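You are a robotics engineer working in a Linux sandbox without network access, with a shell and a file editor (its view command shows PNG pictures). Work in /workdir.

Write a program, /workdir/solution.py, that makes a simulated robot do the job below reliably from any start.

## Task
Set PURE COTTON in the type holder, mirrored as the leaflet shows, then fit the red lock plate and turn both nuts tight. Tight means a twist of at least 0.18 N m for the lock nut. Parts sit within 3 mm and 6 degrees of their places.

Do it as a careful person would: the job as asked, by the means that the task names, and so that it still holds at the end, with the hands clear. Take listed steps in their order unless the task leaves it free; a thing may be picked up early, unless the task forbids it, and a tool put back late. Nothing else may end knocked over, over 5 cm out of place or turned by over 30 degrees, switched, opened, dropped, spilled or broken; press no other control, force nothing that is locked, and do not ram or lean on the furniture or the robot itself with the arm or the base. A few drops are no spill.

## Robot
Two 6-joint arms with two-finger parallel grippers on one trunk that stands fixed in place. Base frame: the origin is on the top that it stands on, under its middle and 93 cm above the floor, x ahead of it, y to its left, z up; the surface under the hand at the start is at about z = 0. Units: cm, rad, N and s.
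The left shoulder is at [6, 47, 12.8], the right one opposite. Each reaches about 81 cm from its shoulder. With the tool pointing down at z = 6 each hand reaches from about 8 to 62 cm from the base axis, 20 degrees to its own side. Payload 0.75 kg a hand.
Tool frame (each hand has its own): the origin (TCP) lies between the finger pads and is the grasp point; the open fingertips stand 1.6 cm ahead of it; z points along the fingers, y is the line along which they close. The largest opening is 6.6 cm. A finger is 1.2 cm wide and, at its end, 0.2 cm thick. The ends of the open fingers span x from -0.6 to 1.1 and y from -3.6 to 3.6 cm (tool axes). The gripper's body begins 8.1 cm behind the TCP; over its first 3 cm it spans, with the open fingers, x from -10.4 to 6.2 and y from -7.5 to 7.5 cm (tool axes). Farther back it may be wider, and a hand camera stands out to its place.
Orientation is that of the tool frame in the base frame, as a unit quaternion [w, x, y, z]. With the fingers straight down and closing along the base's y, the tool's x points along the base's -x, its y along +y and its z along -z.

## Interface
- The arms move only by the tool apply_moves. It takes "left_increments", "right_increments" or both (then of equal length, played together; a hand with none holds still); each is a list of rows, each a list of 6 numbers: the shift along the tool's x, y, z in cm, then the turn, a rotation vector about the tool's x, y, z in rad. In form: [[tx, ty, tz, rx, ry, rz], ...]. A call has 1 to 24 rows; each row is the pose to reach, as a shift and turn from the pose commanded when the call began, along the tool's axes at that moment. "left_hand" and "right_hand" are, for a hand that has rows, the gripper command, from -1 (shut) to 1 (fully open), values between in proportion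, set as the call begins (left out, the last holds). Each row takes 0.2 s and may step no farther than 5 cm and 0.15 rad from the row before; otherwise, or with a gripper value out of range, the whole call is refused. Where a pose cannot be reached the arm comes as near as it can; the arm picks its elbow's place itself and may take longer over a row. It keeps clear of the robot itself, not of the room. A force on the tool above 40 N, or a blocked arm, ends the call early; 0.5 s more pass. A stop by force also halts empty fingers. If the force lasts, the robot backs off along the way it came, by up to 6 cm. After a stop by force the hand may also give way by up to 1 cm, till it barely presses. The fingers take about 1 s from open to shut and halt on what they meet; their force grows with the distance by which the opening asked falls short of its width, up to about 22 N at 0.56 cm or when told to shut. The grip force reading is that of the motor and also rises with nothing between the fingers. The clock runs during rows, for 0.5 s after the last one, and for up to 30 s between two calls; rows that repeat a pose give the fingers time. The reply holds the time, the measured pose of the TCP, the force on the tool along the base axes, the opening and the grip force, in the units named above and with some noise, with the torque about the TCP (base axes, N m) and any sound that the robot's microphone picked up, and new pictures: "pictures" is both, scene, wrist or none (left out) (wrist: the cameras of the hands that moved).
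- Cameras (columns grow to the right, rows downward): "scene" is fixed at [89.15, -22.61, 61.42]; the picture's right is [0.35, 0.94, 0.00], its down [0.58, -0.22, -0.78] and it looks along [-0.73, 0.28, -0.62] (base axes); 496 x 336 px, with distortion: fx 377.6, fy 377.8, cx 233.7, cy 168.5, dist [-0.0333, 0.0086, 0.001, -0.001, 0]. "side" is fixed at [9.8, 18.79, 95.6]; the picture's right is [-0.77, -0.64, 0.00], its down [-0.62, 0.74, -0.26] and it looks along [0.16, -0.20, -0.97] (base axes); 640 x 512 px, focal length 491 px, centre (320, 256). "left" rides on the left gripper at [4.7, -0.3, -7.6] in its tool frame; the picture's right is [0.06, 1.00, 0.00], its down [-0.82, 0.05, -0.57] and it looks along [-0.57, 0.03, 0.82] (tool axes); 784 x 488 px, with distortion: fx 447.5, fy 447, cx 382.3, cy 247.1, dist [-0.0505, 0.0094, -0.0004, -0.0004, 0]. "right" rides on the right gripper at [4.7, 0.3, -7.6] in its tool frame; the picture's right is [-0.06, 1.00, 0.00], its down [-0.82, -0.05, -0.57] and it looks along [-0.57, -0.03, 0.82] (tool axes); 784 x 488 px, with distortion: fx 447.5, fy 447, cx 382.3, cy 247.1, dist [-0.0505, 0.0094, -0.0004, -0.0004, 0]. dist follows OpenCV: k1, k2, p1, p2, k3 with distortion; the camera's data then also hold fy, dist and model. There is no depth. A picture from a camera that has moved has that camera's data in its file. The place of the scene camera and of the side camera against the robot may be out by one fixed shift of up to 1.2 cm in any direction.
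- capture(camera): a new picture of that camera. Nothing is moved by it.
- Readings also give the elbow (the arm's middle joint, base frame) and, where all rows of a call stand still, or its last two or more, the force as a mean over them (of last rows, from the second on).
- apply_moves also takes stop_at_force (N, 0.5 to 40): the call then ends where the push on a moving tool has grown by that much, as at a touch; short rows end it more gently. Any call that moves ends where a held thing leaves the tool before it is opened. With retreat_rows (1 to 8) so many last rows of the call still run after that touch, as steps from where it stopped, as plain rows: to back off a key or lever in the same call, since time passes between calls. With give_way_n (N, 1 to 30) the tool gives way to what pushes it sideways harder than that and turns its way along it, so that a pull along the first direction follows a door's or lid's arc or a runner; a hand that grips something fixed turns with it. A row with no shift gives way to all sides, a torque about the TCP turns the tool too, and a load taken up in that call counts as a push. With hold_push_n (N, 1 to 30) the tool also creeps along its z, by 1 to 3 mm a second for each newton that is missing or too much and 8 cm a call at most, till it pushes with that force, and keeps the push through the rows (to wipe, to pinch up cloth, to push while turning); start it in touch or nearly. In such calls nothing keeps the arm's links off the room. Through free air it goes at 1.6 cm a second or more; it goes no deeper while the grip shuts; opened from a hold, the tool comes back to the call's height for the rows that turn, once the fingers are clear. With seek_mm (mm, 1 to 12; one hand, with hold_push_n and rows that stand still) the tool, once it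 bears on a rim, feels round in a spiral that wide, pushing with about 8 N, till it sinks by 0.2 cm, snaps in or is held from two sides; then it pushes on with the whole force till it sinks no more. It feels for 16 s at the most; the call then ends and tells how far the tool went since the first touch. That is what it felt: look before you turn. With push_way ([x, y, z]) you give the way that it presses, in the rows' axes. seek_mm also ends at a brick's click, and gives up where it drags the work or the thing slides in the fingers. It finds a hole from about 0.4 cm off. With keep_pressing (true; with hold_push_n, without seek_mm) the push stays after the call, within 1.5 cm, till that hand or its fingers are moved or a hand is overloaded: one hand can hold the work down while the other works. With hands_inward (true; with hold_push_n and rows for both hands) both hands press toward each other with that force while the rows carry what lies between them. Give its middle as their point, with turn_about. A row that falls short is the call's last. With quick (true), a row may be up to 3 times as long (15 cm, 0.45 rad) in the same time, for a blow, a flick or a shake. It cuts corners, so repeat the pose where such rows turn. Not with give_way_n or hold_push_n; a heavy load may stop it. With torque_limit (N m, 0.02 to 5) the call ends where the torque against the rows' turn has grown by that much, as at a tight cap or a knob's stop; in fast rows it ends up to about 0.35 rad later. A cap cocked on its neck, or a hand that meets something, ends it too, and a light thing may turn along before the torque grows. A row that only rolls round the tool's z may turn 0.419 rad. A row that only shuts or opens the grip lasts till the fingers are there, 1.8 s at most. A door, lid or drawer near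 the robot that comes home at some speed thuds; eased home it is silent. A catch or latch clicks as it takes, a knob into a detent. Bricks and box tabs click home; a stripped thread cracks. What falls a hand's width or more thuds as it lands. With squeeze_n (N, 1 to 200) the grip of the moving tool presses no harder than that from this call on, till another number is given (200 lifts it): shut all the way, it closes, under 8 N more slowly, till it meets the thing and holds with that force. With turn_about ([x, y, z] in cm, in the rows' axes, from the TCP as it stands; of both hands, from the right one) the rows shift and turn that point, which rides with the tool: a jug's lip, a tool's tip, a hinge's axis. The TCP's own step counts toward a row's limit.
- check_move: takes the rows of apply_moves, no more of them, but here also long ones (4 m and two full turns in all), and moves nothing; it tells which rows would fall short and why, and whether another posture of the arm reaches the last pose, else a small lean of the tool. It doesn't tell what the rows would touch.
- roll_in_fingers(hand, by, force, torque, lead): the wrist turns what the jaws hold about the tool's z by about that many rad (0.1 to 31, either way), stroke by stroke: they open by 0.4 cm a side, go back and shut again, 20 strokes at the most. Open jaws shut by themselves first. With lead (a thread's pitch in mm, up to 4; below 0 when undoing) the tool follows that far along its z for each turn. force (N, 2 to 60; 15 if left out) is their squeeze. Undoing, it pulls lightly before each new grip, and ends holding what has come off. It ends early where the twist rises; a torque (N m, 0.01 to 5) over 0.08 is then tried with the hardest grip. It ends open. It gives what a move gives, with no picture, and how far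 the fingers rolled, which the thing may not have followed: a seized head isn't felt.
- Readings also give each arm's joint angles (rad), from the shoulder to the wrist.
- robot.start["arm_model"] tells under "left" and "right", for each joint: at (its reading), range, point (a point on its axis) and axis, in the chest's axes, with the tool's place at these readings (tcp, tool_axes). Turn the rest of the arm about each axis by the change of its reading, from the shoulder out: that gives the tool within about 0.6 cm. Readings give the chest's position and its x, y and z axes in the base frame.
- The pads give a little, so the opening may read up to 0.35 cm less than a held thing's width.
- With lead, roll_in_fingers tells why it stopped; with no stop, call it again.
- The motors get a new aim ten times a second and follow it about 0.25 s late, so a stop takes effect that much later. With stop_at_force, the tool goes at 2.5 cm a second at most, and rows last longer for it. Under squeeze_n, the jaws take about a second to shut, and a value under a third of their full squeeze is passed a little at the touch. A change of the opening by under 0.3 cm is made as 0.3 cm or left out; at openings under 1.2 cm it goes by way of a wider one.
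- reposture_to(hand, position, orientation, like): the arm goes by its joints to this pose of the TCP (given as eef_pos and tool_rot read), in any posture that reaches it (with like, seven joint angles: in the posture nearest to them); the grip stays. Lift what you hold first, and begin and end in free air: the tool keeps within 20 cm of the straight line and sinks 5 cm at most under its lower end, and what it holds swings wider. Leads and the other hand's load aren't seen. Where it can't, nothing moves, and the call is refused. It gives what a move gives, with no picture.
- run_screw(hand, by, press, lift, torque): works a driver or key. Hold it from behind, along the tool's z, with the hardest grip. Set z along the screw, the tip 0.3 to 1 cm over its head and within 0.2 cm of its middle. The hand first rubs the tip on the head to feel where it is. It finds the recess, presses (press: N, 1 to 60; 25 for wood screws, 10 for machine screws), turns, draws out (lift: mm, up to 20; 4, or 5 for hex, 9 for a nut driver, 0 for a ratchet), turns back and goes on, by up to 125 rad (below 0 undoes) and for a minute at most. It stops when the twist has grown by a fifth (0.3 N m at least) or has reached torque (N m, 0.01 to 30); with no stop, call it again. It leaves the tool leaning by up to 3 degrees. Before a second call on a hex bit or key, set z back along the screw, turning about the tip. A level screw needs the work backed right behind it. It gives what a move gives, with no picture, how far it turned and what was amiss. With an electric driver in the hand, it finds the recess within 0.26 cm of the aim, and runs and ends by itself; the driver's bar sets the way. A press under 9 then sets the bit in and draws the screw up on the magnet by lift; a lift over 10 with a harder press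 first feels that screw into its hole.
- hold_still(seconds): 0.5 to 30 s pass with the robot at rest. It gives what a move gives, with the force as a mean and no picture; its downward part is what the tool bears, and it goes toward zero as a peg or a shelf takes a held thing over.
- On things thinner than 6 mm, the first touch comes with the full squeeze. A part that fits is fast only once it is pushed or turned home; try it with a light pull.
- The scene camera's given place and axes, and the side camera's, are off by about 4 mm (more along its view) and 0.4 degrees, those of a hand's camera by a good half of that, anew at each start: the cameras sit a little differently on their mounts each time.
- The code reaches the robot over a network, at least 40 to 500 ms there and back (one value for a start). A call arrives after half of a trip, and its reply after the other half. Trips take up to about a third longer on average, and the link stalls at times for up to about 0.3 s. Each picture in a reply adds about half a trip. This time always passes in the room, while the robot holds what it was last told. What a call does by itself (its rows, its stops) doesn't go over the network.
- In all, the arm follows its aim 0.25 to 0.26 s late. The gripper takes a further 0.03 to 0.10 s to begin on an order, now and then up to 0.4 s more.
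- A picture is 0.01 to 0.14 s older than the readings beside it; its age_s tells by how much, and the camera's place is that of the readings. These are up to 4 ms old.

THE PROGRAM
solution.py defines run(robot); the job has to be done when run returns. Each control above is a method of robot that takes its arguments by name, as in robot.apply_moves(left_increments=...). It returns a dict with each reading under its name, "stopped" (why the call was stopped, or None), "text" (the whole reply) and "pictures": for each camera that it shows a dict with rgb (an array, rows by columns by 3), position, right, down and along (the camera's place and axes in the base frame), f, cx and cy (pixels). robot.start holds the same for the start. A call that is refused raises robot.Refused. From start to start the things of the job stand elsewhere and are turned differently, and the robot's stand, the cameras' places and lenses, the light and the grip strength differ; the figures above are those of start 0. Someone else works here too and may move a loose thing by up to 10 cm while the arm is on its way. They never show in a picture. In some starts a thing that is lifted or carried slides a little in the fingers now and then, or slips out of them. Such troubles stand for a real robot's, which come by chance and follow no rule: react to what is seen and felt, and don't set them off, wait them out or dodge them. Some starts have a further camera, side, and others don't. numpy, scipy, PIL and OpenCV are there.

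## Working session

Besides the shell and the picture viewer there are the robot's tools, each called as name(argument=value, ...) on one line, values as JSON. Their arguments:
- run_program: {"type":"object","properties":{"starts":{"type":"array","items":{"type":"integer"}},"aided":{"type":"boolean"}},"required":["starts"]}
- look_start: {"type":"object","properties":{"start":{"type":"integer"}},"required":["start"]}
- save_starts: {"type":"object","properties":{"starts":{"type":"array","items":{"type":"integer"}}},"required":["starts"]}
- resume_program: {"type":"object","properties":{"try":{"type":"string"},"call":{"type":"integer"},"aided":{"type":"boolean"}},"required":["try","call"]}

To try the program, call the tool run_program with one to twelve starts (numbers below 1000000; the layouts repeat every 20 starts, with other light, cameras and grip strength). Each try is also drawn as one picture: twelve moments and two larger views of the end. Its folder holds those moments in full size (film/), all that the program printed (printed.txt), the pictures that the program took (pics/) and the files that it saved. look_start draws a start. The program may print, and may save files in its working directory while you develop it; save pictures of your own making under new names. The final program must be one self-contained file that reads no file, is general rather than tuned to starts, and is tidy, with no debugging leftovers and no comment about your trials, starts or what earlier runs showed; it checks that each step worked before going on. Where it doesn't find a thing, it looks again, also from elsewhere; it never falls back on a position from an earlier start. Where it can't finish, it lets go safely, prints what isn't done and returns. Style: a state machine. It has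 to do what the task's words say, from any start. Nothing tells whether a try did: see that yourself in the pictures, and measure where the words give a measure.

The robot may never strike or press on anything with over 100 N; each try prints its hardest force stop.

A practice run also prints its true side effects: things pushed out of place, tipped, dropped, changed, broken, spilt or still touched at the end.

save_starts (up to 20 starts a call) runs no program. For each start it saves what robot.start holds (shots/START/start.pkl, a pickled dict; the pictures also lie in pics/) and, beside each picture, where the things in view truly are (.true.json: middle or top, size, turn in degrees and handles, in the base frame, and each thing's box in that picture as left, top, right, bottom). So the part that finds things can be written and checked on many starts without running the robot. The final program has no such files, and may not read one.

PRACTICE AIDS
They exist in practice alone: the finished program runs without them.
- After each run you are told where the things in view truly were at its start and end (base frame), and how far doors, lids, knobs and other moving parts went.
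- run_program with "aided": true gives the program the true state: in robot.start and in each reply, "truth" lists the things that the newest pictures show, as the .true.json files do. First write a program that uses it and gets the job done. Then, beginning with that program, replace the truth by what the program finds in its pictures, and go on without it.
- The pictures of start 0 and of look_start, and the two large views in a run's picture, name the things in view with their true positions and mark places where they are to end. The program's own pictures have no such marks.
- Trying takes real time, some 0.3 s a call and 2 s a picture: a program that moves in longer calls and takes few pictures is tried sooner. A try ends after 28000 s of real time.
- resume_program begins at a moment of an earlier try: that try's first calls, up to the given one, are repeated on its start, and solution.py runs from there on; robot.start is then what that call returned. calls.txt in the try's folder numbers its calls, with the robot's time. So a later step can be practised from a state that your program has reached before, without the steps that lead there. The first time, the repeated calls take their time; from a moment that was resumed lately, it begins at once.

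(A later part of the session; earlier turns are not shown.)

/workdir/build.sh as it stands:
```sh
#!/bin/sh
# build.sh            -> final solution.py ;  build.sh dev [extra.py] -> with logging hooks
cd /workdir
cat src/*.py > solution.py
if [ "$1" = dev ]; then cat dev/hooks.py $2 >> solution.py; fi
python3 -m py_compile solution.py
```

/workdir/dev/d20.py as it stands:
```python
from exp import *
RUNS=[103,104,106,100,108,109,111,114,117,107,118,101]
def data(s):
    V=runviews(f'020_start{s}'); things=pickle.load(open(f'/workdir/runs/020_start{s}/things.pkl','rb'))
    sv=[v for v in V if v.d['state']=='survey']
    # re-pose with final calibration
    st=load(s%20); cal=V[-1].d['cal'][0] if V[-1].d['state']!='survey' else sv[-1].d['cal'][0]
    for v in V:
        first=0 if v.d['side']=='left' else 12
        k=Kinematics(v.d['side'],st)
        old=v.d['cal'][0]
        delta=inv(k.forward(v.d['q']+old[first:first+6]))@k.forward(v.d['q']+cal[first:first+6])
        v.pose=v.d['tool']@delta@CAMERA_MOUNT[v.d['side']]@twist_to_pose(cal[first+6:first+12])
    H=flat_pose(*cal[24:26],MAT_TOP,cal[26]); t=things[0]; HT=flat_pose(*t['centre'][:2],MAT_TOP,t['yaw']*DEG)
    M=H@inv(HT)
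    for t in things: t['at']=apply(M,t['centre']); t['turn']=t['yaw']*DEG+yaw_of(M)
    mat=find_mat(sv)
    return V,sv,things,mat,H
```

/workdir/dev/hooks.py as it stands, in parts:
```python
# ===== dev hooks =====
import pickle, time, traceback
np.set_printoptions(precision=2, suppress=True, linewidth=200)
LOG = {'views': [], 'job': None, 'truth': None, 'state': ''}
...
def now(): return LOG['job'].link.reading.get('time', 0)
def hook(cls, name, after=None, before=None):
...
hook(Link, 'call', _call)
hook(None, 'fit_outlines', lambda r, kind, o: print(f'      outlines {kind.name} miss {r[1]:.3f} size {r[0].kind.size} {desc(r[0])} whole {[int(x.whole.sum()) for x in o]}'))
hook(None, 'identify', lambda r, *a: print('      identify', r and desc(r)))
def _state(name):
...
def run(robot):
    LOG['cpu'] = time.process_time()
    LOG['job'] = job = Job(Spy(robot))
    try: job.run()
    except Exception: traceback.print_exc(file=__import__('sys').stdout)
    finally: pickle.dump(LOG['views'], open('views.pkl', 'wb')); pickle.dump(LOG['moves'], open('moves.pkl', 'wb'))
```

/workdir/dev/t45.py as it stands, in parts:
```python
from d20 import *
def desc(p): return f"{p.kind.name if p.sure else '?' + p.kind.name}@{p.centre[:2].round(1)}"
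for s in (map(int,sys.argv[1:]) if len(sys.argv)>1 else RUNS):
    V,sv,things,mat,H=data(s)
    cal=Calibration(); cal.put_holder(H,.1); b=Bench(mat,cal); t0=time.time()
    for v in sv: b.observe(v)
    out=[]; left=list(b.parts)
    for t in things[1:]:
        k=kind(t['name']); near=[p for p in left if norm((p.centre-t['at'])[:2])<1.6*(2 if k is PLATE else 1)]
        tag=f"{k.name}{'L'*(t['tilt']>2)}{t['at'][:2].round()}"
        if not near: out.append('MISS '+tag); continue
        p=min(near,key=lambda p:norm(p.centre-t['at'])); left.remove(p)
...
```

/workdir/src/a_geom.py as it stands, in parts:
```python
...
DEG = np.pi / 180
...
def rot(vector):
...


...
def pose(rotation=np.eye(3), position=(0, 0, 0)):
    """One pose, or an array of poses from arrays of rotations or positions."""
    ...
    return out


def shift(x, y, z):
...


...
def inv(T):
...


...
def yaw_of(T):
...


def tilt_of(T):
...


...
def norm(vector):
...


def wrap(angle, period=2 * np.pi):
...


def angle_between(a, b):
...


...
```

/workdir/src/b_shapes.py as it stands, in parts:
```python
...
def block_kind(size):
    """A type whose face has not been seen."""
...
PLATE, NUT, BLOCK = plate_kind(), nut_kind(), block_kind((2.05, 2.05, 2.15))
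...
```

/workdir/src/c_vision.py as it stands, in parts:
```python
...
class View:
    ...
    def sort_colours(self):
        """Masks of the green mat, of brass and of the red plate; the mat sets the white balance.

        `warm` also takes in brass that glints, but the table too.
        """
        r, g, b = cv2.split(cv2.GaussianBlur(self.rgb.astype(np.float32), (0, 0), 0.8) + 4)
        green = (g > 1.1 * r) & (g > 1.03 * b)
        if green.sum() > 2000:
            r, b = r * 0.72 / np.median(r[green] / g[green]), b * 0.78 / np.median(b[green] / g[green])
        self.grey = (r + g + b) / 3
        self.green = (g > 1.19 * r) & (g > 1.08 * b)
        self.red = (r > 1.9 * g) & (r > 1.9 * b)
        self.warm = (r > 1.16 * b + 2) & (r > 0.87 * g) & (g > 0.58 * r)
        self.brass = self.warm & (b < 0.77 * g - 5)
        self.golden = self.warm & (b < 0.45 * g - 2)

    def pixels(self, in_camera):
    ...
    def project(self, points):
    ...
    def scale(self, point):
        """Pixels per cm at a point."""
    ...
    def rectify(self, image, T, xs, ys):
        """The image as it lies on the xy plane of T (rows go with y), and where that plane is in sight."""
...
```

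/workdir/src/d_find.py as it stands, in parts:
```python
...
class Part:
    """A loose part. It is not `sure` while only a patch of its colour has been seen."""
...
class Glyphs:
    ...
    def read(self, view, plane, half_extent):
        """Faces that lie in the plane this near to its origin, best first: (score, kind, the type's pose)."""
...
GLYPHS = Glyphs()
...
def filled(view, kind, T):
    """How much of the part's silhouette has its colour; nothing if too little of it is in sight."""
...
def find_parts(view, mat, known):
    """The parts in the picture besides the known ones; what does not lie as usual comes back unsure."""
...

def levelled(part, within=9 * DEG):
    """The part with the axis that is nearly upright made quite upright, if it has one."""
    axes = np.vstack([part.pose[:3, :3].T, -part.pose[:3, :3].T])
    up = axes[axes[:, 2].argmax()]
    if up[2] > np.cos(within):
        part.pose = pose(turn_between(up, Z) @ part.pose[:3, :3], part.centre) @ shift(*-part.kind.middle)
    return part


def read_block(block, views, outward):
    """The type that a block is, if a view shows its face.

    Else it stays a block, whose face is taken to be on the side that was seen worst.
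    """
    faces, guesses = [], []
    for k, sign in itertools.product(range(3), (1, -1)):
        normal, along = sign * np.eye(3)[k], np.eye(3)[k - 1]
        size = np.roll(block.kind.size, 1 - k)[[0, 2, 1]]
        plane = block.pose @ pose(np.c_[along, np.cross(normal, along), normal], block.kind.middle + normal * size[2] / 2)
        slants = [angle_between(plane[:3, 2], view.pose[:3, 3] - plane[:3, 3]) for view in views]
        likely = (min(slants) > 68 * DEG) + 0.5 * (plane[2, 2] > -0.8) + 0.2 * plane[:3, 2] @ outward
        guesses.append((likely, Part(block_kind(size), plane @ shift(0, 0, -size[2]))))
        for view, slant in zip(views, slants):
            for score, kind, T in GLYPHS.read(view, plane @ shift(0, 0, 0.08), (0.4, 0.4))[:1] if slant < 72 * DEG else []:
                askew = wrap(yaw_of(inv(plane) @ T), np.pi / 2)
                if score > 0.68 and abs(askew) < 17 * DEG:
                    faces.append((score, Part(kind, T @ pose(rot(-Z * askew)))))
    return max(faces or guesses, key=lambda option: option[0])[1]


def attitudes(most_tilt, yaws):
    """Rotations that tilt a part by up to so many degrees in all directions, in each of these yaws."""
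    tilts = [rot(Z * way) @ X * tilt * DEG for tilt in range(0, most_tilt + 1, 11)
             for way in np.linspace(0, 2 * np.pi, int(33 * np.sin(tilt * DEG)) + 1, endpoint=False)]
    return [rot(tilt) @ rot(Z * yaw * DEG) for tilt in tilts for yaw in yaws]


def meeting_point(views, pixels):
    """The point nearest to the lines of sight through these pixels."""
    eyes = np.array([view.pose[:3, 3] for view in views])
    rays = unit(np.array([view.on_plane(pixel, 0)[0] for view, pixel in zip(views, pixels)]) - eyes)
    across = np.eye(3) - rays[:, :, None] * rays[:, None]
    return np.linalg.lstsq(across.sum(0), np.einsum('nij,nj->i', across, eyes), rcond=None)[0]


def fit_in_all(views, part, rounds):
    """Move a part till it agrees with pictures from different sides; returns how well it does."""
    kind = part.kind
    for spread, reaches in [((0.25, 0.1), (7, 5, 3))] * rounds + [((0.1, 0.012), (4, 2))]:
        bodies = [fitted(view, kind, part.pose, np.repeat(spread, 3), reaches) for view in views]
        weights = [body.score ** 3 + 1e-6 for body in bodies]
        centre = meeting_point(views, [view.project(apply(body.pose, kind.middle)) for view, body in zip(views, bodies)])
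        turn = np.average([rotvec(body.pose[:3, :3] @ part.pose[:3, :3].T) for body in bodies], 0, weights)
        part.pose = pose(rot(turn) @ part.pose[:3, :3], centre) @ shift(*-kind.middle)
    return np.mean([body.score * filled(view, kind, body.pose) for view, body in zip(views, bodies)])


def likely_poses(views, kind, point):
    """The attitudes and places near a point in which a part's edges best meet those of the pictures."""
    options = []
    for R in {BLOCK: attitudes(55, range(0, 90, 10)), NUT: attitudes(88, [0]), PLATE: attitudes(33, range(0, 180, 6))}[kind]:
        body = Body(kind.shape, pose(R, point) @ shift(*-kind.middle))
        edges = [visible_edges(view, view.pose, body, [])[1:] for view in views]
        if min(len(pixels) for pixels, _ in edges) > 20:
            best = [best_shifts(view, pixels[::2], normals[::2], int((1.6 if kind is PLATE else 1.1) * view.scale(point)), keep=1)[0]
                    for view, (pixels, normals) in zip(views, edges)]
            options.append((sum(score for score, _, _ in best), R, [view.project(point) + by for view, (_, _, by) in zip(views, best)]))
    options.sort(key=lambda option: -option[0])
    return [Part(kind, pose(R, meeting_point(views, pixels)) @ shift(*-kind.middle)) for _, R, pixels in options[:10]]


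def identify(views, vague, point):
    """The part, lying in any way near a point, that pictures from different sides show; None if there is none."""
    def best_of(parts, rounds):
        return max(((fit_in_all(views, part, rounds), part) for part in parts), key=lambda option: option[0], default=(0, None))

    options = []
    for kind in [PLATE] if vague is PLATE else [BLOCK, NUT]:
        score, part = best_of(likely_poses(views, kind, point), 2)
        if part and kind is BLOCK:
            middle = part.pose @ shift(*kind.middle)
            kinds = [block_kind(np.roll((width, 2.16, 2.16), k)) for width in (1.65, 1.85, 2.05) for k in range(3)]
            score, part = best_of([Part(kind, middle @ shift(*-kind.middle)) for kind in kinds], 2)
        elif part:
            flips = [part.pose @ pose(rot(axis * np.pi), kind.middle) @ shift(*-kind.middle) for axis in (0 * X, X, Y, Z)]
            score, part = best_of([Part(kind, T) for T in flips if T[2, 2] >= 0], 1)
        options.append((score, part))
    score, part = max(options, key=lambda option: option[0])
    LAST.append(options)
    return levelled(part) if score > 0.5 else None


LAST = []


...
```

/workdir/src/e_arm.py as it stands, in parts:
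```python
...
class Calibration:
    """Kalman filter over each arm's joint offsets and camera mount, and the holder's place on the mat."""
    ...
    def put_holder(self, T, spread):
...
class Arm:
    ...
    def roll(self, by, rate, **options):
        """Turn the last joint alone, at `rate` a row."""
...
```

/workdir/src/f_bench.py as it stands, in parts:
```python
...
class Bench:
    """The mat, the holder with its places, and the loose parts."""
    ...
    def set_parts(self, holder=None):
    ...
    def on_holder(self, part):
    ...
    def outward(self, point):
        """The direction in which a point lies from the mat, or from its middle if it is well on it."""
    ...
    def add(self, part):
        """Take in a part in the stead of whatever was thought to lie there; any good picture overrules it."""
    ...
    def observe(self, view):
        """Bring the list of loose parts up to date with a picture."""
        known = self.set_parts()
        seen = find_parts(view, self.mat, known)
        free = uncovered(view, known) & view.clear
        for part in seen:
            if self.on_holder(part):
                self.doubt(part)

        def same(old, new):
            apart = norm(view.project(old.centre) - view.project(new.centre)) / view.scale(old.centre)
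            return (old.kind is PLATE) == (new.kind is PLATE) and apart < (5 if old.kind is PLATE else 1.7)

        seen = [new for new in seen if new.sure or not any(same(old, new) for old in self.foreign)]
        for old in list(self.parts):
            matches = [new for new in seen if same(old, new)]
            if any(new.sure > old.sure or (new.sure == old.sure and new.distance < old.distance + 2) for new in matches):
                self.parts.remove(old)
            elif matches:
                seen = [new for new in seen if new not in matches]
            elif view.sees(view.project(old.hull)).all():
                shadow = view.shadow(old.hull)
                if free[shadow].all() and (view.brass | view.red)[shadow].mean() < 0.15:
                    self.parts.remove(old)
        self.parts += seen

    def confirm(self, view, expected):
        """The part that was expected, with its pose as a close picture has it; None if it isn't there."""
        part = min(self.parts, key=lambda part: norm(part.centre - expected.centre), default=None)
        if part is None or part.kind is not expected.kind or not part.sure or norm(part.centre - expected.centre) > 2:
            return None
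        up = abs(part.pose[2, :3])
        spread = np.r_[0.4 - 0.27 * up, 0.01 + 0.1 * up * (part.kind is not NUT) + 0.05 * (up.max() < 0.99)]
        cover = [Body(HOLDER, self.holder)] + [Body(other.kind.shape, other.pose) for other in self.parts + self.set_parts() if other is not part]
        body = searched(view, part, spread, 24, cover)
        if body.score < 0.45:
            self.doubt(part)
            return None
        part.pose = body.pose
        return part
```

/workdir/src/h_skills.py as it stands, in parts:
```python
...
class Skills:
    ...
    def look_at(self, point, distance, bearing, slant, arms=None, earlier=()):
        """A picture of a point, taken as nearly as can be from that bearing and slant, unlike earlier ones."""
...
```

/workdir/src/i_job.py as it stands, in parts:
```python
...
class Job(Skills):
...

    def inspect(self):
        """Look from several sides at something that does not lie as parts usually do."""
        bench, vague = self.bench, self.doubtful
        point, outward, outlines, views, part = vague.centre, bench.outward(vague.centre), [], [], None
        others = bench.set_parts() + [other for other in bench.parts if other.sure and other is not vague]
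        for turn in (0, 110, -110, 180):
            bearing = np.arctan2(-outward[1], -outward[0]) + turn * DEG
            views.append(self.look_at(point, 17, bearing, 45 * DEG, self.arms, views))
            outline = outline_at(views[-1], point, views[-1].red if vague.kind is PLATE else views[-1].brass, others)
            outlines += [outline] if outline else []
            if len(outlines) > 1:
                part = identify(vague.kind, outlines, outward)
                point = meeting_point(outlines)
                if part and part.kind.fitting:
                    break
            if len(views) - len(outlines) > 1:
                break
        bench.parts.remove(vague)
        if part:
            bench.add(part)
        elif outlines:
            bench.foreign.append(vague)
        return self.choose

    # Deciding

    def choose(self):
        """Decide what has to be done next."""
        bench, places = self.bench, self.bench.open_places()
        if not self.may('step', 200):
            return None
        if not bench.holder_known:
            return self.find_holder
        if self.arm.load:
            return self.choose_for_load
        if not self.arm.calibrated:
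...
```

View /workdir/view/a.png

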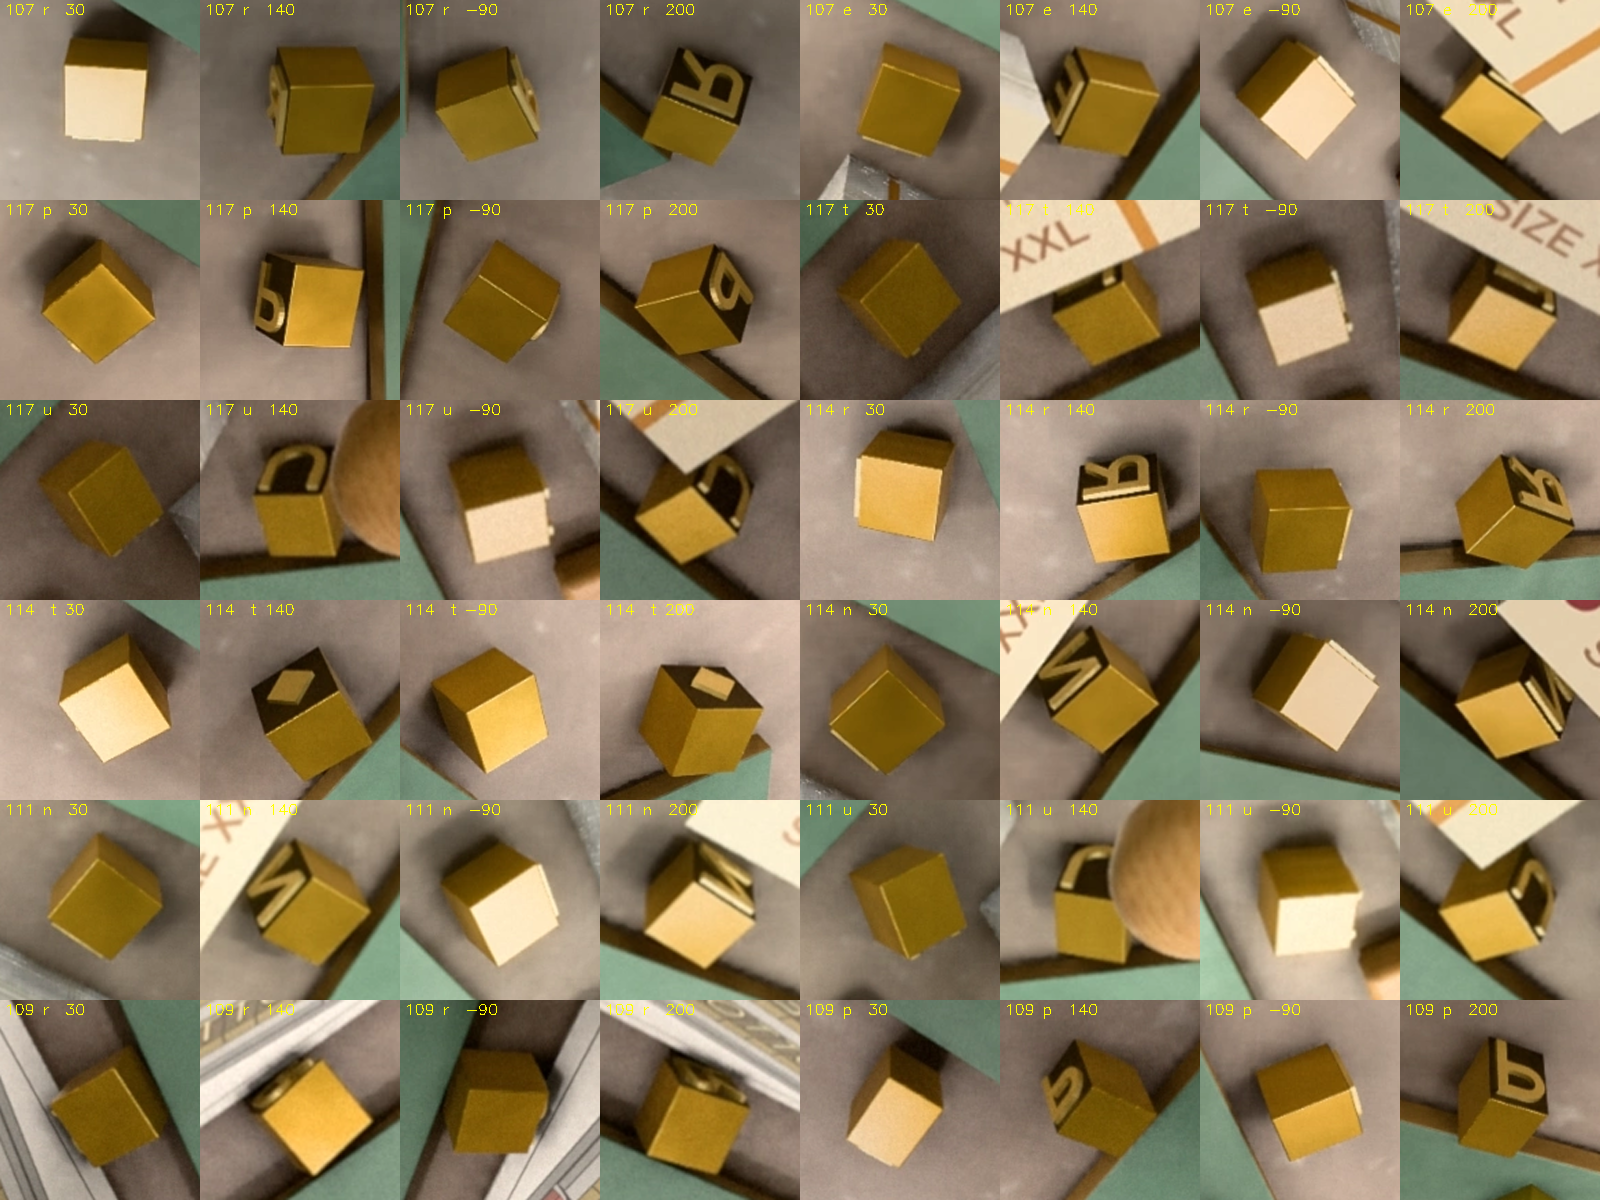

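```bash
cd /workdir; python3 - <<'EOF'
p='src/d_find.py'; s=open(p).read()
a=s.index("def read_block("); b=s.index("def attitudes(")
s=s[:a]+'''def read_block(block, views, outward):
    """The type that a block is, if a view shows its face, and whether it is clear which side that is.

    Else it stays a block, whose face is taken to be the side that was least seen to be plain.
    """
    faces, guesses, steps = [], [], np.linspace(-0.6, 0.6, 13)
    for k, sign in itertools.product(range(3), (1, -1)):
        normal, along = sign * np.eye(3)[k], np.eye(3)[k - 1]
        size = np.roll(block.kind.size, 1 - k)[[0, 2, 1]]
        plane = block.pose @ pose(np.c_[along, np.cross(normal, along), normal], block.kind.middle + normal * size[2] / 2)
        contrasts = []
        for view in views:
            grey, seen = view.rectify(view.grey, plane, steps, steps)
            if angle_between(plane[:3, 2], view.pose[:3, 3] - plane[:3, 3]) < 74 * DEG and seen.all():
                contrasts.append(np.ptp(np.log(np.percentile(grey, (12, 88)) + 10)))
                for score, kind, T in GLYPHS.read(view, plane @ shift(0, 0, 0.08), (0.4, 0.4))[:1]:
                    askew = wrap(yaw_of(inv(plane) @ T), np.pi / 2)
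                    if score > 0.68 and abs(askew) < 17 * DEG and contrasts[-1] > 0.3:
                        faces.append((score, Part(kind, T @ pose(rot(-Z * askew)))))
        unplain = min(contrasts, default=0.4 if plane[2, 2] > -0.8 else 0.3)
        CONTRASTS.append((plane[:3, 2].round(1).tolist(), np.round(contrasts, 2).tolist()))
        likely = min(unplain, 0.6) * (1 if size[2] > 1.8 else 0.5) + 0.04 * plane[:3, 2] @ outward
        guesses.append((likely, Part(block_kind(size), plane @ shift(0, 0, -size[2]))))
    ranked = sorted(faces or guesses, key=lambda option: -option[0])
    return ranked[0][1], bool(faces) or ranked[1][0] < 0.32


CONTRASTS = []


'''+s[b:]
s=s.replace('''def meeting_point(views, pixels):
    """The point nearest to the lines of sight through these pixels."""''','''def meeting_point(views, pixels, weights):
    """The point nearest to the lines of sight through these pixels."""''')
s=s.replace("across = np.eye(3) - rays[:, :, None] * rays[:, None]","across = (np.eye(3) - rays[:, :, None] * rays[:, None]) * np.reshape(weights, (-1, 1, 1))")
s=s.replace("for view, body in zip(views, bodies)])\n        turn","for view, body in zip(views, bodies)], weights)\n        turn")
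s=s.replace("weights = [body.score ** 3 + 1e-6 for body in bodies]","weights = [body.score ** 4 + 1e-3 for body in bodies]")
s=s.replace("return np.mean([body.score * filled(view, kind, body.pose) for view, body in zip(views, bodies)])",
"scores = sorted(body.score * filled(view, kind, body.pose) for view, body in zip(views, bodies))\n    return np.mean(scores[len(views) > 2:])")
s=s.replace("""            options.append((sum(score for score, _, _ in best), R, [view.project(point) + by for view, (_, _, by) in zip(views, best)]))
    options.sort(key=lambda option: -option[0])
    return [Part(kind, pose(R, meeting_point(views, pixels)) @ shift(*-kind.middle)) for _, R, pixels in options[:10]]
""","""            scores = np.array([score for score, _, _ in best])
            centre = meeting_point(views, [view.project(point) + by for view, (_, _, by) in zip(views, best)], scores ** 4 + 1e-4)
            options.append((scores.sum(), Part(kind, pose(R, centre) @ shift(*-kind.middle))))
    parts = [part for _, part in sorted(options, key=lambda option: -option[0])]
    return parts[:8] + [part for part in parts[8:] if tilt_of(part.pose) < DEG][:3]
""")
open(p,'w').write(s)
EOF
cat > dev/t46.py <<'EOF'
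from d20 import *
def desc(p): return p and f"{p.kind.name}{p.kind.size.round(2) if p.kind.name=='type' else ''}t{tilt_of(p.pose)/DEG:.0f}"
for s in (map(int,sys.argv[1:]) if len(sys.argv)>1 else RUNS):
    V,sv,things,mat,H=data(s)
    cal=Calibration(); cal.put_holder(H,.1); b=Bench(mat,cal)
    for v in sv: b.observe(v)
    groups={}
    for v in V:
        if v.d['state'].startswith('cand'): groups.setdefault(tuple(v.d['state'].split()[1:4]),[]).append(v)
    for c,g in groups.items():
        c=np.array(c,float); t=min(things[1:],key=lambda t:norm(t['at']-c)); vague=min(b.parts,key=lambda p:norm(p.centre-c))
        if len(g)<2: continue
        direct=[any(p.sure and p.kind is kind(t['name']) and norm(p.centre-t['at'])<1 for p in find_parts(v,mat,[])) for v in g]
        if t['tilt']<2 and any(direct): print(s,kind(t['name']).name,'direct',direct); continue
        for pair in ([g[0],g[2]],[g[0],g[2],g[1]],g) if len(g)==4 else [g]:
            t0=time.time(); part=identify(pair,PLATE if 'plate' in t['name'] else BLOCK,vague.centre); CONTRASTS.clear()
            face,clear=(read_block(part,pair,b.outward(c)) if part and part.kind.name=='type' else (part,True))
            print(s,kind(t['name']).name,t['tilt'],len(pair),np.round([o[0] for o in LAST[-1]],2),desc(part),'->',desc(face),clear,'out %.1f'%(face.pose[:3,2]@b.outward(c) if face else 0), ' '.join(str(c) for _,c in CONTRASTS) if len(pair)==4 or clear else '')
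            if clear and part and max(o[0] for o in LAST[-1])>.72: break
EOF
cd dev; python3 t46.py
```

```text
103 T 90 2 [0.9  0.48] type[1.65 2.16 2.16]t0 -> type[1.65 2.16 2.16]t90 True out 1.0 [] [0.09] [] [0.16] [0.01, 0.05] []
103 lock nut 43 2 [0.43 0.74] lock nutt42 -> lock nutt42 True out 0.7 
103 T 90 2 [0.93 0.5 ] type[2.16 2.16 1.65]t0 -> type[1.65 2.16 2.16]t90 False out 1.0 
103 T 90 3 [0.94 0.38] type[2.16 2.16 1.65]t0 -> Tt90 True out 1.0 [] [1.3] [0.04] [0.1] [0.18, 0.14, 0.08] []
104 lock plate 19 2 [0.92] lock platet19 -> lock platet19 True out 0.3 
104 R direct [True, True]
104 E 90 2 [0.86 0.47] type[1.65 2.16 2.16]t0 -> type[1.65 2.16 2.16]t90 True out 1.0 [0.08] [] [0.03] [] [0.04, 0.03] []
106 R direct [False, True]
106 C direct [True, True]
106 P 90 2 [0.68 0.6 ] type[2.16 2.16 1.65]t18 -> type[2.16 1.65 2.16]t72 False out 0.9 
106 P 90 3 [0.92 0.63] type[2.16 2.16 1.65]t0 -> type[2.16 1.65 2.16]t90 True out 1.0 [0.21] [0.13] [0.18] [] [0.05, 0.05, 0.06] []
106 O direct [True, True]
106 N 90 2 [0.9  0.53] type[2.16 1.85 2.16]t0 -> type[2.16 1.85 2.16]t90 False out 0.9 
106 N 90 3 [0.9 0.6] type[2.16 1.85 2.16]t0 -> type[2.16 1.85 2.16]t90 True out 0.9 [0.16] [] [0.07] [0.06] [0.03, 0.04, 0.07] []
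100 diamond 90 2 [0.94 0.49] type[2.16 2.05 2.16]t0 -> type[2.16 2.05 2.16]t90 False out 1.0 
100 diamond 90 3 [0.95 0.54] type[2.16 2.05 2.16]t0 -> diamondt90 True out 1.0 [1.26] [] [0.1] [0.11] [0.1, 0.04, 0.15] []
100 R 90 2 [0.87 0.51] type[2.16 1.85 2.16]t0 -> type[2.16 1.85 2.16]t90 False out 1.0 
100 R 90 3 [0.85 0.7 ] type[2.16 1.85 2.16]t0 -> type[2.16 1.85 2.16]t90 False out 1.0 
100 R 90 4 [0.82 0.59] type[1.85 2.16 2.16]t0 -> type[1.85 2.16 2.16]t90 False out 1.0 [0.12] [] [0.04, 0.07] [] [0.03, 0.1, 0.04, 0.06] []
100 C direct [True, True]
108 R direct [True, True]
108 C 90 2 [0.93 0.53] type[2.16 2.16 1.85]t0 -> type[2.16 1.85 2.16]t90 False out 1.0 
108 C 90 3 [0.93 0.34] type[2.16 2.16 1.85]t0 -> type[2.16 1.85 2.16]t90 True out 1.0 [0.08] [0.1] [1.11] [0.28] [0.06, 0.1, 0.09] []
108 U 90 2 [0.92 0.5 ] type[1.85 2.16 2.16]t0 -> type[1.85 2.16 2.16]t90 False out 1.0 
108 U 90 3 [0.92 0.52] type[1.85 2.16 2.16]t0 -> Ut90 True out 1.0 [] [0.06] [1.16] [0.26] [0.02, 0.09, 0.05] []
108 N direct [True, True]
108 diamond 90 2 [0.96 0.55] type[2.05 2.16 2.16]t0 -> type[2.05 2.16 2.16]t90 False out 0.9 
108 diamond 90 3 [0.96 0.47] type[2.05 2.16 2.16]t0 -> diamondt90 True out 0.9 [] [0.08] [1.2] [] [0.09, 0.08, 0.08] []
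108 O 90 2 [0.94 0.5 ] type[2.16 2.05 2.16]t0 -> type[2.16 2.05 2.16]t90 True out 0.9 [0.11] [] [0.1] [0.21] [0.08, 0.04] []
109 C direct [True, True]
109 R 90 2 [0.84 0.54] type[2.16 2.16 1.65]t0 -> type[1.65 2.16 2.16]t90 False out 1.0 
109 R 90 3 [0.79 0.61] type[2.16 2.16 1.65]t0 -> type[1.65 2.16 2.16]t90 False out 1.0 
109 R 90 4 [0.84 0.6 ] type[2.16 2.16 1.65]t0 -> type[1.65 2.16 2.16]t90 False out 1.0 [0.75] [0.3] [0.09, 0.22] [] [0.05, 0.09, 0.07, 0.04] []
109 E direct [False, True]
109 N direct [True, True]
109 P 90 2 [0.92 0.49] type[2.16 1.65 2.16]t0 -> type[2.16 1.65 2.16]t90 True out 1.0 [0.14] [] [] [0.04] [0.07, 0.1] []
109 U direct [True, True]
111 lock nut direct [True, True]
111 N 90 2 [0.93 0.46] type[2.16 2.16 1.85]t0 -> type[1.85 2.16 2.16]t90 False out 1.0 
111 N 90 3 [0.92 0.52] type[2.16 2.16 1.85]t0 -> Nt90 True out 1.0 [0.07] [1.1] [0.12] [0.19] [0.12, 0.01, 0.05] []
111 U 90 2 [0.75 0.46] type[2.16 1.85 2.16]t0 -> type[2.16 1.85 2.16]t90 True out 0.9 [0.04] [] [0.05] [0.14] [0.04, 0.01] []
114 R 90 2 [0.86 0.58] type[2.16 2.16 1.85]t0 -> type[1.85 2.16 2.16]t90 False out 0.9 
114 R 90 3 [0.9  0.42] type[2.16 2.16 1.85]t0 -> type[1.85 2.16 2.16]t90 False out 0.9 
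114 R 90 4 [0.87 0.49] type[2.16 2.16 1.85]t0 -> Rt90 True out 0.9 [1.27, 1.02] [] [0.08, 0.08] [0.15] [0.05, 0.16, 0.11, 0.06] []
114 diamond 90 2 [0.95 0.3 ] type[2.16 2.16 2.05]t0 -> type[2.16 2.05 2.16]t90 False out 0.9 
114 diamond 90 3 [0.95 0.51] type[2.16 2.16 2.05]t0 -> diamondt90 True out 0.9 [0.18] [0.08] [1.09] [] [0.08, 0.06, 0.05] []
114 N 90 2 [0.88 0.43] type[2.16 2.16 1.85]t0 -> type[1.85 2.16 2.16]t90 False out 1.0 
114 N 90 3 [0.9  0.61] type[2.16 2.16 2.05]t0 -> Nt90 True out 1.0 [] [1.14] [] [0.16] [0.06, 0.01, 0.05] []
117 P 90 2 [0.59 0.52] type[2.05 2.16 2.16]t23 -> type[2.16 2.16 2.05]t74 False out 0.9 
117 P 90 3 [0.91 0.48] type[2.16 2.16 1.85]t0 -> Pt90 True out 1.0 [1.16] [] [0.05] [] [0.05, 0.05, 0.13] []
117 N direct [True, True]
117 T 90 2 [0.91 0.47] type[2.16 2.16 1.65]t0 -> type[2.16 1.65 2.16]t90 False out 1.0 
117 T 90 3 [0.91 0.63] type[2.16 2.16 1.65]t0 -> type[2.16 1.65 2.16]t90 False out 1.0 
117 T 90 4 [0.86 0.6 ] type[2.16 2.16 1.65]t0 -> type[2.16 1.65 2.16]t90 False out 1.0 [0.24] [] [0.16] [1.88, 1.46] [0.05, 0.05, 0.01, 0.07] []
117 U 90 2 [0.85 0.54] type[1.85 2.16 2.16]t0 -> type[1.85 2.16 2.16]t90 False out 1.0 
117 U 90 3 [0.82 0.59] type[1.85 2.16 2.16]t0 -> Ut90 True out 1.0 [0.11] [0.15] [0.06] [1.09] [0.06, 0.02, 0.04] []
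107 R 90 2 [0.85 0.55] type[2.16 2.16 1.65]t0 -> type[1.65 2.16 2.16]t90 False out 0.9 
107 R 90 3 [0.84 0.53] type[2.16 2.16 1.85]t0 -> type[1.85 2.16 2.16]t90 True out 0.9 [0.17] [] [0.06] [0.13] [0.03, 0.05, 0.05] []
107 P direct [True, True]
107 diamond direct [True, True]
107 E 90 2 [0.86 0.36] type[2.16 2.16 1.85]t0 -> type[2.16 1.85 2.16]t90 False out 1.0 
107 E 90 3 [0.88 0.44] type[2.16 2.16 1.65]t0 -> type[2.16 1.65 2.16]t90 True out 1.0 [0.2] [0.27] [0.1] [1.27] [0.05, 0.02, 0.03] []
118 R 90 2 [0.92 0.62] type[2.16 2.16 1.65]t0 -> type[1.65 2.16 2.16]t90 False out 1.0 
118 R 90 3 [0.93 0.39] type[2.16 2.16 1.65]t0 -> type[1.65 2.16 2.16]t90 True out 1.0 [0.34] [0.89] [0.08] [0.08] [0.04, 0.07, 0.04] []
118 T direct [True, True]
118 N direct [False, True]
118 P 90 2 [0.89 0.42] type[2.16 2.16 1.65]t0 -> type[1.65 2.16 2.16]t90 False out 0.9 
118 P 90 3 [0.89 0.45] type[2.16 2.16 1.65]t0 -> type[1.65 2.16 2.16]t90 True out 0.9 [0.16] [] [0.1] [0.11] [0.06, 0.13, 0.09] []
118 diamond direct [True, True]
101 R 90 2 [0.84 0.41] type[2.16 2.16 1.65]t0 -> type[1.65 2.16 2.16]t90 False out 0.9 
101 R 90 3 [0.84 0.63] type[2.16 2.16 1.65]t0 -> type[1.65 2.16 2.16]t90 True out 0.9 [0.15] [] [0.1] [0.09] [0.06, 0.08, 0.09] []
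101 O direct [True, True]
```

```bash
cd /workdir; python3 - <<'EOF'
p='src/d_find.py'; s=open(p).read()
s=s.replace("""        unplain = min(contrasts, default=0.4 if plane[2, 2] > -0.8 else 0.3)
        CONTRASTS.append((plane[:3, 2].round(1).tolist(), np.round(contrasts, 2).tolist()))
        likely = min(unplain, 0.6) * (1 if size[2] > 1.8 else 0.5) + 0.04 * plane[:3, 2] @ outward
""","""        unplain = min(contrasts, default=0.55 if plane[2, 2] > -0.8 else 0.42)
        likely = min(unplain, 0.7) * (1 if size[2] > 1.8 else 0.6) + 0.02 * plane[:3, 2] @ outward
""")
s=s.replace("""bool(faces) or ranked[1][0] < 0.32


CONTRASTS = []
""","""bool(faces) or ranked[0][0] > ranked[1][0] + 0.07
""")
s=s.replace("""    score, part = max(options, key=lambda option: option[0])
    LAST.append(options)
    return levelled(part) if score > 0.5 else None


LAST = []
""","""    return max(options, key=lambda option: option[0])
""")
s=s.replace('''    """The part, lying in any way near a point, that pictures from different sides show; None if there is none."""''','''    """The part, lying in any way near a point, that pictures from different sides show best: (score, part)."""''')
s=s.replace("        self.golden = self.warm & (b < 0.45 * g - 2)\n","")
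open(p,'w').write(s)
p='src/c_vision.py'; s=open(p).read()
s=s.replace("        self.golden = self.warm & (b < 0.45 * g - 2)\n","")
open(p,'w').write(s)

p='src/f_bench.py'; s=open(p).read()
s=s.replace("""        def same(old, new):
            apart = norm(view.project(old.centre) - view.project(new.centre)) / view.scale(old.centre)
            return (old.kind is PLATE) == (new.kind is PLATE) and apart < (5 if old.kind is PLATE else 1.7)
""","""        def same(old, new):
            return apart(view, old, new) < 1.7
""")
s=s.replace("(view.brass | view.red)[shadow].mean() < 0.15","(view.brass | view.red)[shadow].mean() < 0.1")
s=s.replace("spread = np.r_[0.4 - 0.27 * up,","spread = np.r_[0.4 - 0.2 * up,")
open(p,'w').write(s)

p='src/d_find.py'; s=open(p).read()
s=s.replace('''def levelled(''','''def apart(view, one, other):
    """How far apart two sightings are across the line of sight; a plate's middle is less certain."""
    if (one.kind is PLATE) != (other.kind is PLATE):
        return np.inf
    return norm(view.project(one.centre) - view.project(other.centre)) / view.scale(one.centre) / (3 if one.kind is PLATE else 1)


def levelled(''')
open(p,'w').write(s)

p='src/i_job.py'; s=open(p).read()
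a=s.index("    def inspect(self):"); b=s.index("    # Deciding")
s=s[:a]+'''    def inspect(self):
        """Look from several sides at something that does not lie as parts usually do, till it is clear."""
        bench, vague = self.bench, self.doubtful
        outward, taken, views, middles = bench.outward(vague.centre), [], [], []
        others = bench.set_parts() + [other for other in bench.parts if other.sure]
        score, part = 0, None
        for turn, slant in ((30, 25), (-100, 45), (150, 45), (-160, 40), (80, 40)):
            bearing = np.arctan2(-outward[1], -outward[0]) + (turn + 40 * self.tries['survey'] - 40) * DEG
            view = self.look_at(vague.centre, 21 if vague.kind is PLATE else 17, bearing, slant * DEG, self.arms, taken)
            seen = min(find_parts(view, bench.mat, others), key=lambda seen: apart(view, vague, seen), default=None)
            taken.append(view)
            if seen is None or apart(view, vague, seen) > 2.6:
                if len(taken) > len(views) + 1:
                    break
                continue
            if seen.sure and not bench.on_holder(seen):
                score, part = 1, seen
                break
            views.append(view)
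            middles.append(view.project(seen.centre))
            if len(views) > 1:
                score, part = identify(views, vague.kind, meeting_point(views, middles, np.ones(len(views))))
                part, clear = part and levelled(part), True
                if part and not part.kind.fitting:
                    part, clear = read_block(part, views, outward)
                if clear and score > (0.64 if part.kind is NUT else 0.72) or len(views) > 2 and score < 0.45:
                    break
        bench.parts.remove(vague)
        if score > 0.58:
            bench.add(part)
        elif views:
            bench.foreign.append(vague)
        return self.choose

'''+s[b:]
s=s.replace("if clear and score > (0.64 if part.kind is NUT else 0.72) or","if part and clear and score > (0.66 if part.kind is NUT else 0.72) or")
open(p,'w').write(s)

p='dev/hooks.py'; s=open(p).read()
s=s.replace("import pickle, time, traceback\n","import pickle, time, traceback, builtins\nLOGFILE = open('log.txt', 'w', buffering=1)\ndef print(*a, **k):\n    builtins.print(*a, file=LOGFILE)\n    if a and isinstance(a[0], str) and (': ' in a[0][:24] or a[0].startswith(('The ', 'the '))) and not a[0].startswith(' '): builtins.print(f'[{now():.0f}]', *[str(x)[:150] for x in a])\n")
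s=s.replace("hook(None, 'fit_outlines', lambda r, kind, o: print(f'      outlines {kind.name} miss {r[1]:.3f} size {r[0].kind.size} {desc(r[0])} whole {[int(x.whole.sum()) for x in o]}'))\n","hook(None, 'read_block', lambda r, *a: print('      read_block', desc(r[0]), r[0].kind.size, r[0].pose[:3, 2], r[1]))\n")
s=s.replace("print('      identify', r and desc(r))","print(f'      identify {r[0]:.2f}', r[1] and desc(r[1]))")
s=s.replace("except Exception: traceback.print_exc(file=__import__('sys').stdout)","except Exception: print('ERROR: ' + traceback.format_exc()[-140:]); print(' ' + traceback.format_exc())")
open(p,'w').write(s)
EOF
./build.sh dev; grep -n "yellow" src/*.py; cd dev; python3 t45.py 104 | head -3
```

```text
104 11 2s ?EL[ 23. -26.] 0.7 b2.2; ?R[36. 17.] 0.3 b-5.9; ?lock plateL[20. 22.] 2.0 b1.3 
     extra ['?type@[ 50.6 -28.8] b5.8', '?type@[ 47.5 -28.8] b5.8', '?type@[ 53.2 -28.8] b5.8', '?type@[ 27.4 -28.8] b5.8']
```

run_program(starts=[121,123], aided=true)

```text
start 121: the program ran to its end; ended at 102 s after 53 calls; force stops 0; side effects: none; picture: runs/021_start121/film.png
truly, at the start (base frame, cm): type holder middle [34.0, 0.6, 2.7], turned -90.0 degrees; diamond type middle [46.0, 18.9, 2.3], turned -52.0 degrees; letter e type middle [43.3, -9.3, 2.3], turned -107.0 degrees; letter r type middle [18.5, 4.8, 0.9], turned -109.0 degrees; letter u type middle [49.9, -18.8, 2.3], turned -112.0 degrees; letter p type middle [23.4, 1.7, 2.3], turned 53.0 degrees; diamond type middle [44.0, 13.6, 2.3], turned 39.0 degrees; letter n type middle [51.5, 9.1, 2.3], turned 13.0 degrees; letter o type middle [49.5, -8.1, 2.3], turned -76.0 degrees; letter t type middle [53.6, -2.9, 2.3], turned 85.0 degrees; letter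 t type middle [35.7, 14.5, 2.3], turned 171.0 degrees; letter o type middle [23.4, -16.4, 2.3], turned 175.0 degrees; letter c type middle [23.3, 13.4, 2.3], turned -160.0 degrees; lock plate middle [44.5, 1.7, 1.6], turned 90.0 degrees; lock nut middle [34.3, -20.7, 1.8], turned 2.0 degrees; lock nut middle [23.8, -6.4, 1.8], turned -126.0 degrees
truly, at the end (base frame, cm): type holder middle [34.0, 0.6, 2.7], turned -90.0 degrees; diamond type middle [46.0, 18.9, 2.3], turned -52.0 degrees; letter e type middle [43.3, -9.3, 2.3], turned -107.0 degrees; letter r type middle [18.5, 4.8, 0.9], turned -109.0 degrees; letter u type middle [49.9, -18.8, 2.3], turned -112.0 degrees; letter p type middle [23.4, 1.7, 2.3], turned 53.0 degrees; diamond type middle [44.0, 13.6, 2.3], turned 39.0 degrees; letter n type middle [51.5, 9.1, 2.3], turned 13.0 degrees; letter o type middle [49.5, -8.1, 2.3], turned -76.0 degrees; letter t type middle [53.6, -2.9, 2.3], turned 85.0 degrees; letter t type middle [35.7, 14.5, 2.3], turned 171.0 degrees; letter o type middle [23.4, -16.4, 2.3], turned 175.0 degrees; letter c type middle [23.3, 13.4, 2.3], turned -160.0 degrees; lock plate middle [44.5, 1.7, 1.6], turned 90.0 degrees; lock nut middle [34.3, -20.7, 1.8], turned 2.0 degrees; lock nut middle [23.8, -6.4, 1.8], turned -126.0 degrees
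[102] ERROR: ~~~~~~~~~~~~~~~~~~~~~~~~~~~~~~~~~~~~~~~~~~~~~~~~~~~~~~~~~~~~~~~~~~~~~~~~
TypeError: can't multiply sequence by non-int of type 'numpy.bool'

start 123: the program ran to its end; ended at 115 s after 48 calls; force stops 0; side effects: none; picture: runs/021_start123/film.png
truly, at the start (base frame, cm): type holder middle [32.8, 5.9, 2.7], turned -176.0 degrees; diamond type middle [42.1, -8.1, 2.3], turned -175.0 degrees; letter e type middle [37.8, -2.1, 2.3], turned 109.0 degrees; letter r type middle [46.7, 1.0, 2.3], turned -140.0 degrees; letter u type middle [50.7, -15.7, 2.3], turned 120.0 degrees; letter p type middle [35.5, -13.7, 2.3], turned -105.0 degrees; diamond type middle [43.9, -18.7, 2.3], turned -26.0 degrees; letter n type middle [28.8, -22.3, 2.3], turned -68.0 degrees; letter o type middle [22.9, 17.5, 2.3], turned 115.0 degrees; letter t type middle [18.5, -20.8, 0.8], turned -177.0 degrees; letter t type middle [18.4, 24.3, 1.1], turned -111.0 degrees; letter o type middle [51.3, 4.1, 2.3], turned -103.0 degrees; letter c type middle [30.8, -10.8, 2.3], turned 162.0 degrees; lock plate middle [50.4, 11.6, 1.6], turned -99.0 degrees; lock nut middle [48.0, -9.7, 1.8], turned 46.0 degrees; lock nut middle [20.1, 6.6, 1.1], turned -137.0 degrees
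truly, at the end (base frame, cm): type holder middle [32.8, 5.9, 2.7], turned -176.0 degrees; diamond type middle [42.1, -8.1, 2.3], turned -175.0 degrees; letter e type middle [37.8, -2.1, 2.3], turned 109.0 degrees; letter r type middle [46.7, 1.0, 2.3], turned -140.0 degrees; letter u type middle [50.7, -15.7, 2.3], turned 120.0 degrees; letter p type middle [35.5, -13.7, 2.3], turned -105.0 degrees; diamond type middle [43.9, -18.7, 2.3], turned -26.0 degrees; letter n type middle [28.8, -22.3, 2.3], turned -68.0 degrees; letter o type middle [22.9, 17.5, 2.3], turned 115.0 degrees; letter t type middle [18.5, -20.8, 0.8], turned -177.0 degrees; letter t type middle [18.4, 24.3, 1.1], turned -111.0 degrees; letter o type middle [51.3, 4.1, 2.3], turned -103.0 degrees; letter c type middle [30.8, -10.8, 2.3], turned 162.0 degrees; lock plate middle [50.4, 11.6, 1.6], turned -99.0 degrees; lock nut middle [48.0, -9.7, 1.8], turned 46.0 degrees; lock nut middle [20.1, 6.6, 1.1], turned -137.0 degrees
[115] ERROR: ~~~~~~~~~~~~~~~~~~~~~~~~~~~~~~~~~~~~~~~~~~~~~~~~~~~~~~~~~~~~~~~~~~~~~~~~
TypeError: can't multiply sequence by non-int of type 'numpy.bool'
```

```bash
cd /workdir; tail -22 runs/021_start121/log.txt
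```

```text
ERROR: ~~~~~~~~~~~~~~~~~~~~~~~~~~~~~~~~~~~~~~~~~~~~~~~~~~~~~~~~~~~~~~~~~~~~~~~~
TypeError: can't multiply sequence by non-int of type 'numpy.bool'

 Traceback (most recent call last):
  File "solution.py", line 2157, in run
    try: job.run()
         ~~~~~~~^^
  File "solution.py", line 1643, in run
    state = state()
  File "solution.py", line 2092, in g
    r = f(*a, **k)
  File "solution.py", line 1871, in pick
    arm.nudge(tool @ shift(0, 0, -2.8), 1., opening=grip.opening)
    ~~~~~~~~~^^^^^^^^^^^^^^^^^^^^^^^^^^^^^^^^^^^^^^^^^^^^^^^^^^^^
  File "solution.py", line 2093, in g
    if after: after(r, *a, **k)
              ~~~~~^^^^^^^^^^^^
  File "solution.py", line 2115, in _nudge
    print(f'         nudge miss {H.T @ (apply(a.tool, TIP) - apply(target, TIP))} {"trim" * (norm((target - LOG["before"])[:3] @ (0, 0, -a.kinematics.hand, 1)) < 1e-4)} F {np.round(H.T @ a.read("contact_force"))} t={now():.0f}')
                                                                                   ~~~~~~~^~~~~~~~~~~~~~~~~~~~~~~~~~~~~~~~~~~~~~~~~~~~~~~~~~~~~~~~~~~~~~~~~~~~~~~~~~~~~
TypeError: can't multiply sequence by non-int of type 'numpy.bool'
```

```bash
cd /workdir; sed -i 's/{"trim" \* (norm/{"trim" * bool(norm/' dev/hooks.py; ./build.sh dev; ls runs/021_start121; cat runs/021_start121/printed.txt | head -5
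```

```text
calls.txt
film
film.png
log.txt
moves.pkl
pics
printed.txt
solution.py
views.pkl
[102] ERROR: ~~~~~~~~~~~~~~~~~~~~~~~~~~~~~~~~~~~~~~~~~~~~~~~~~~~~~~~~~~~~~~~~~~~~~~~~
TypeError: can't multiply sequence by non-int of type 'numpy.bool'
```

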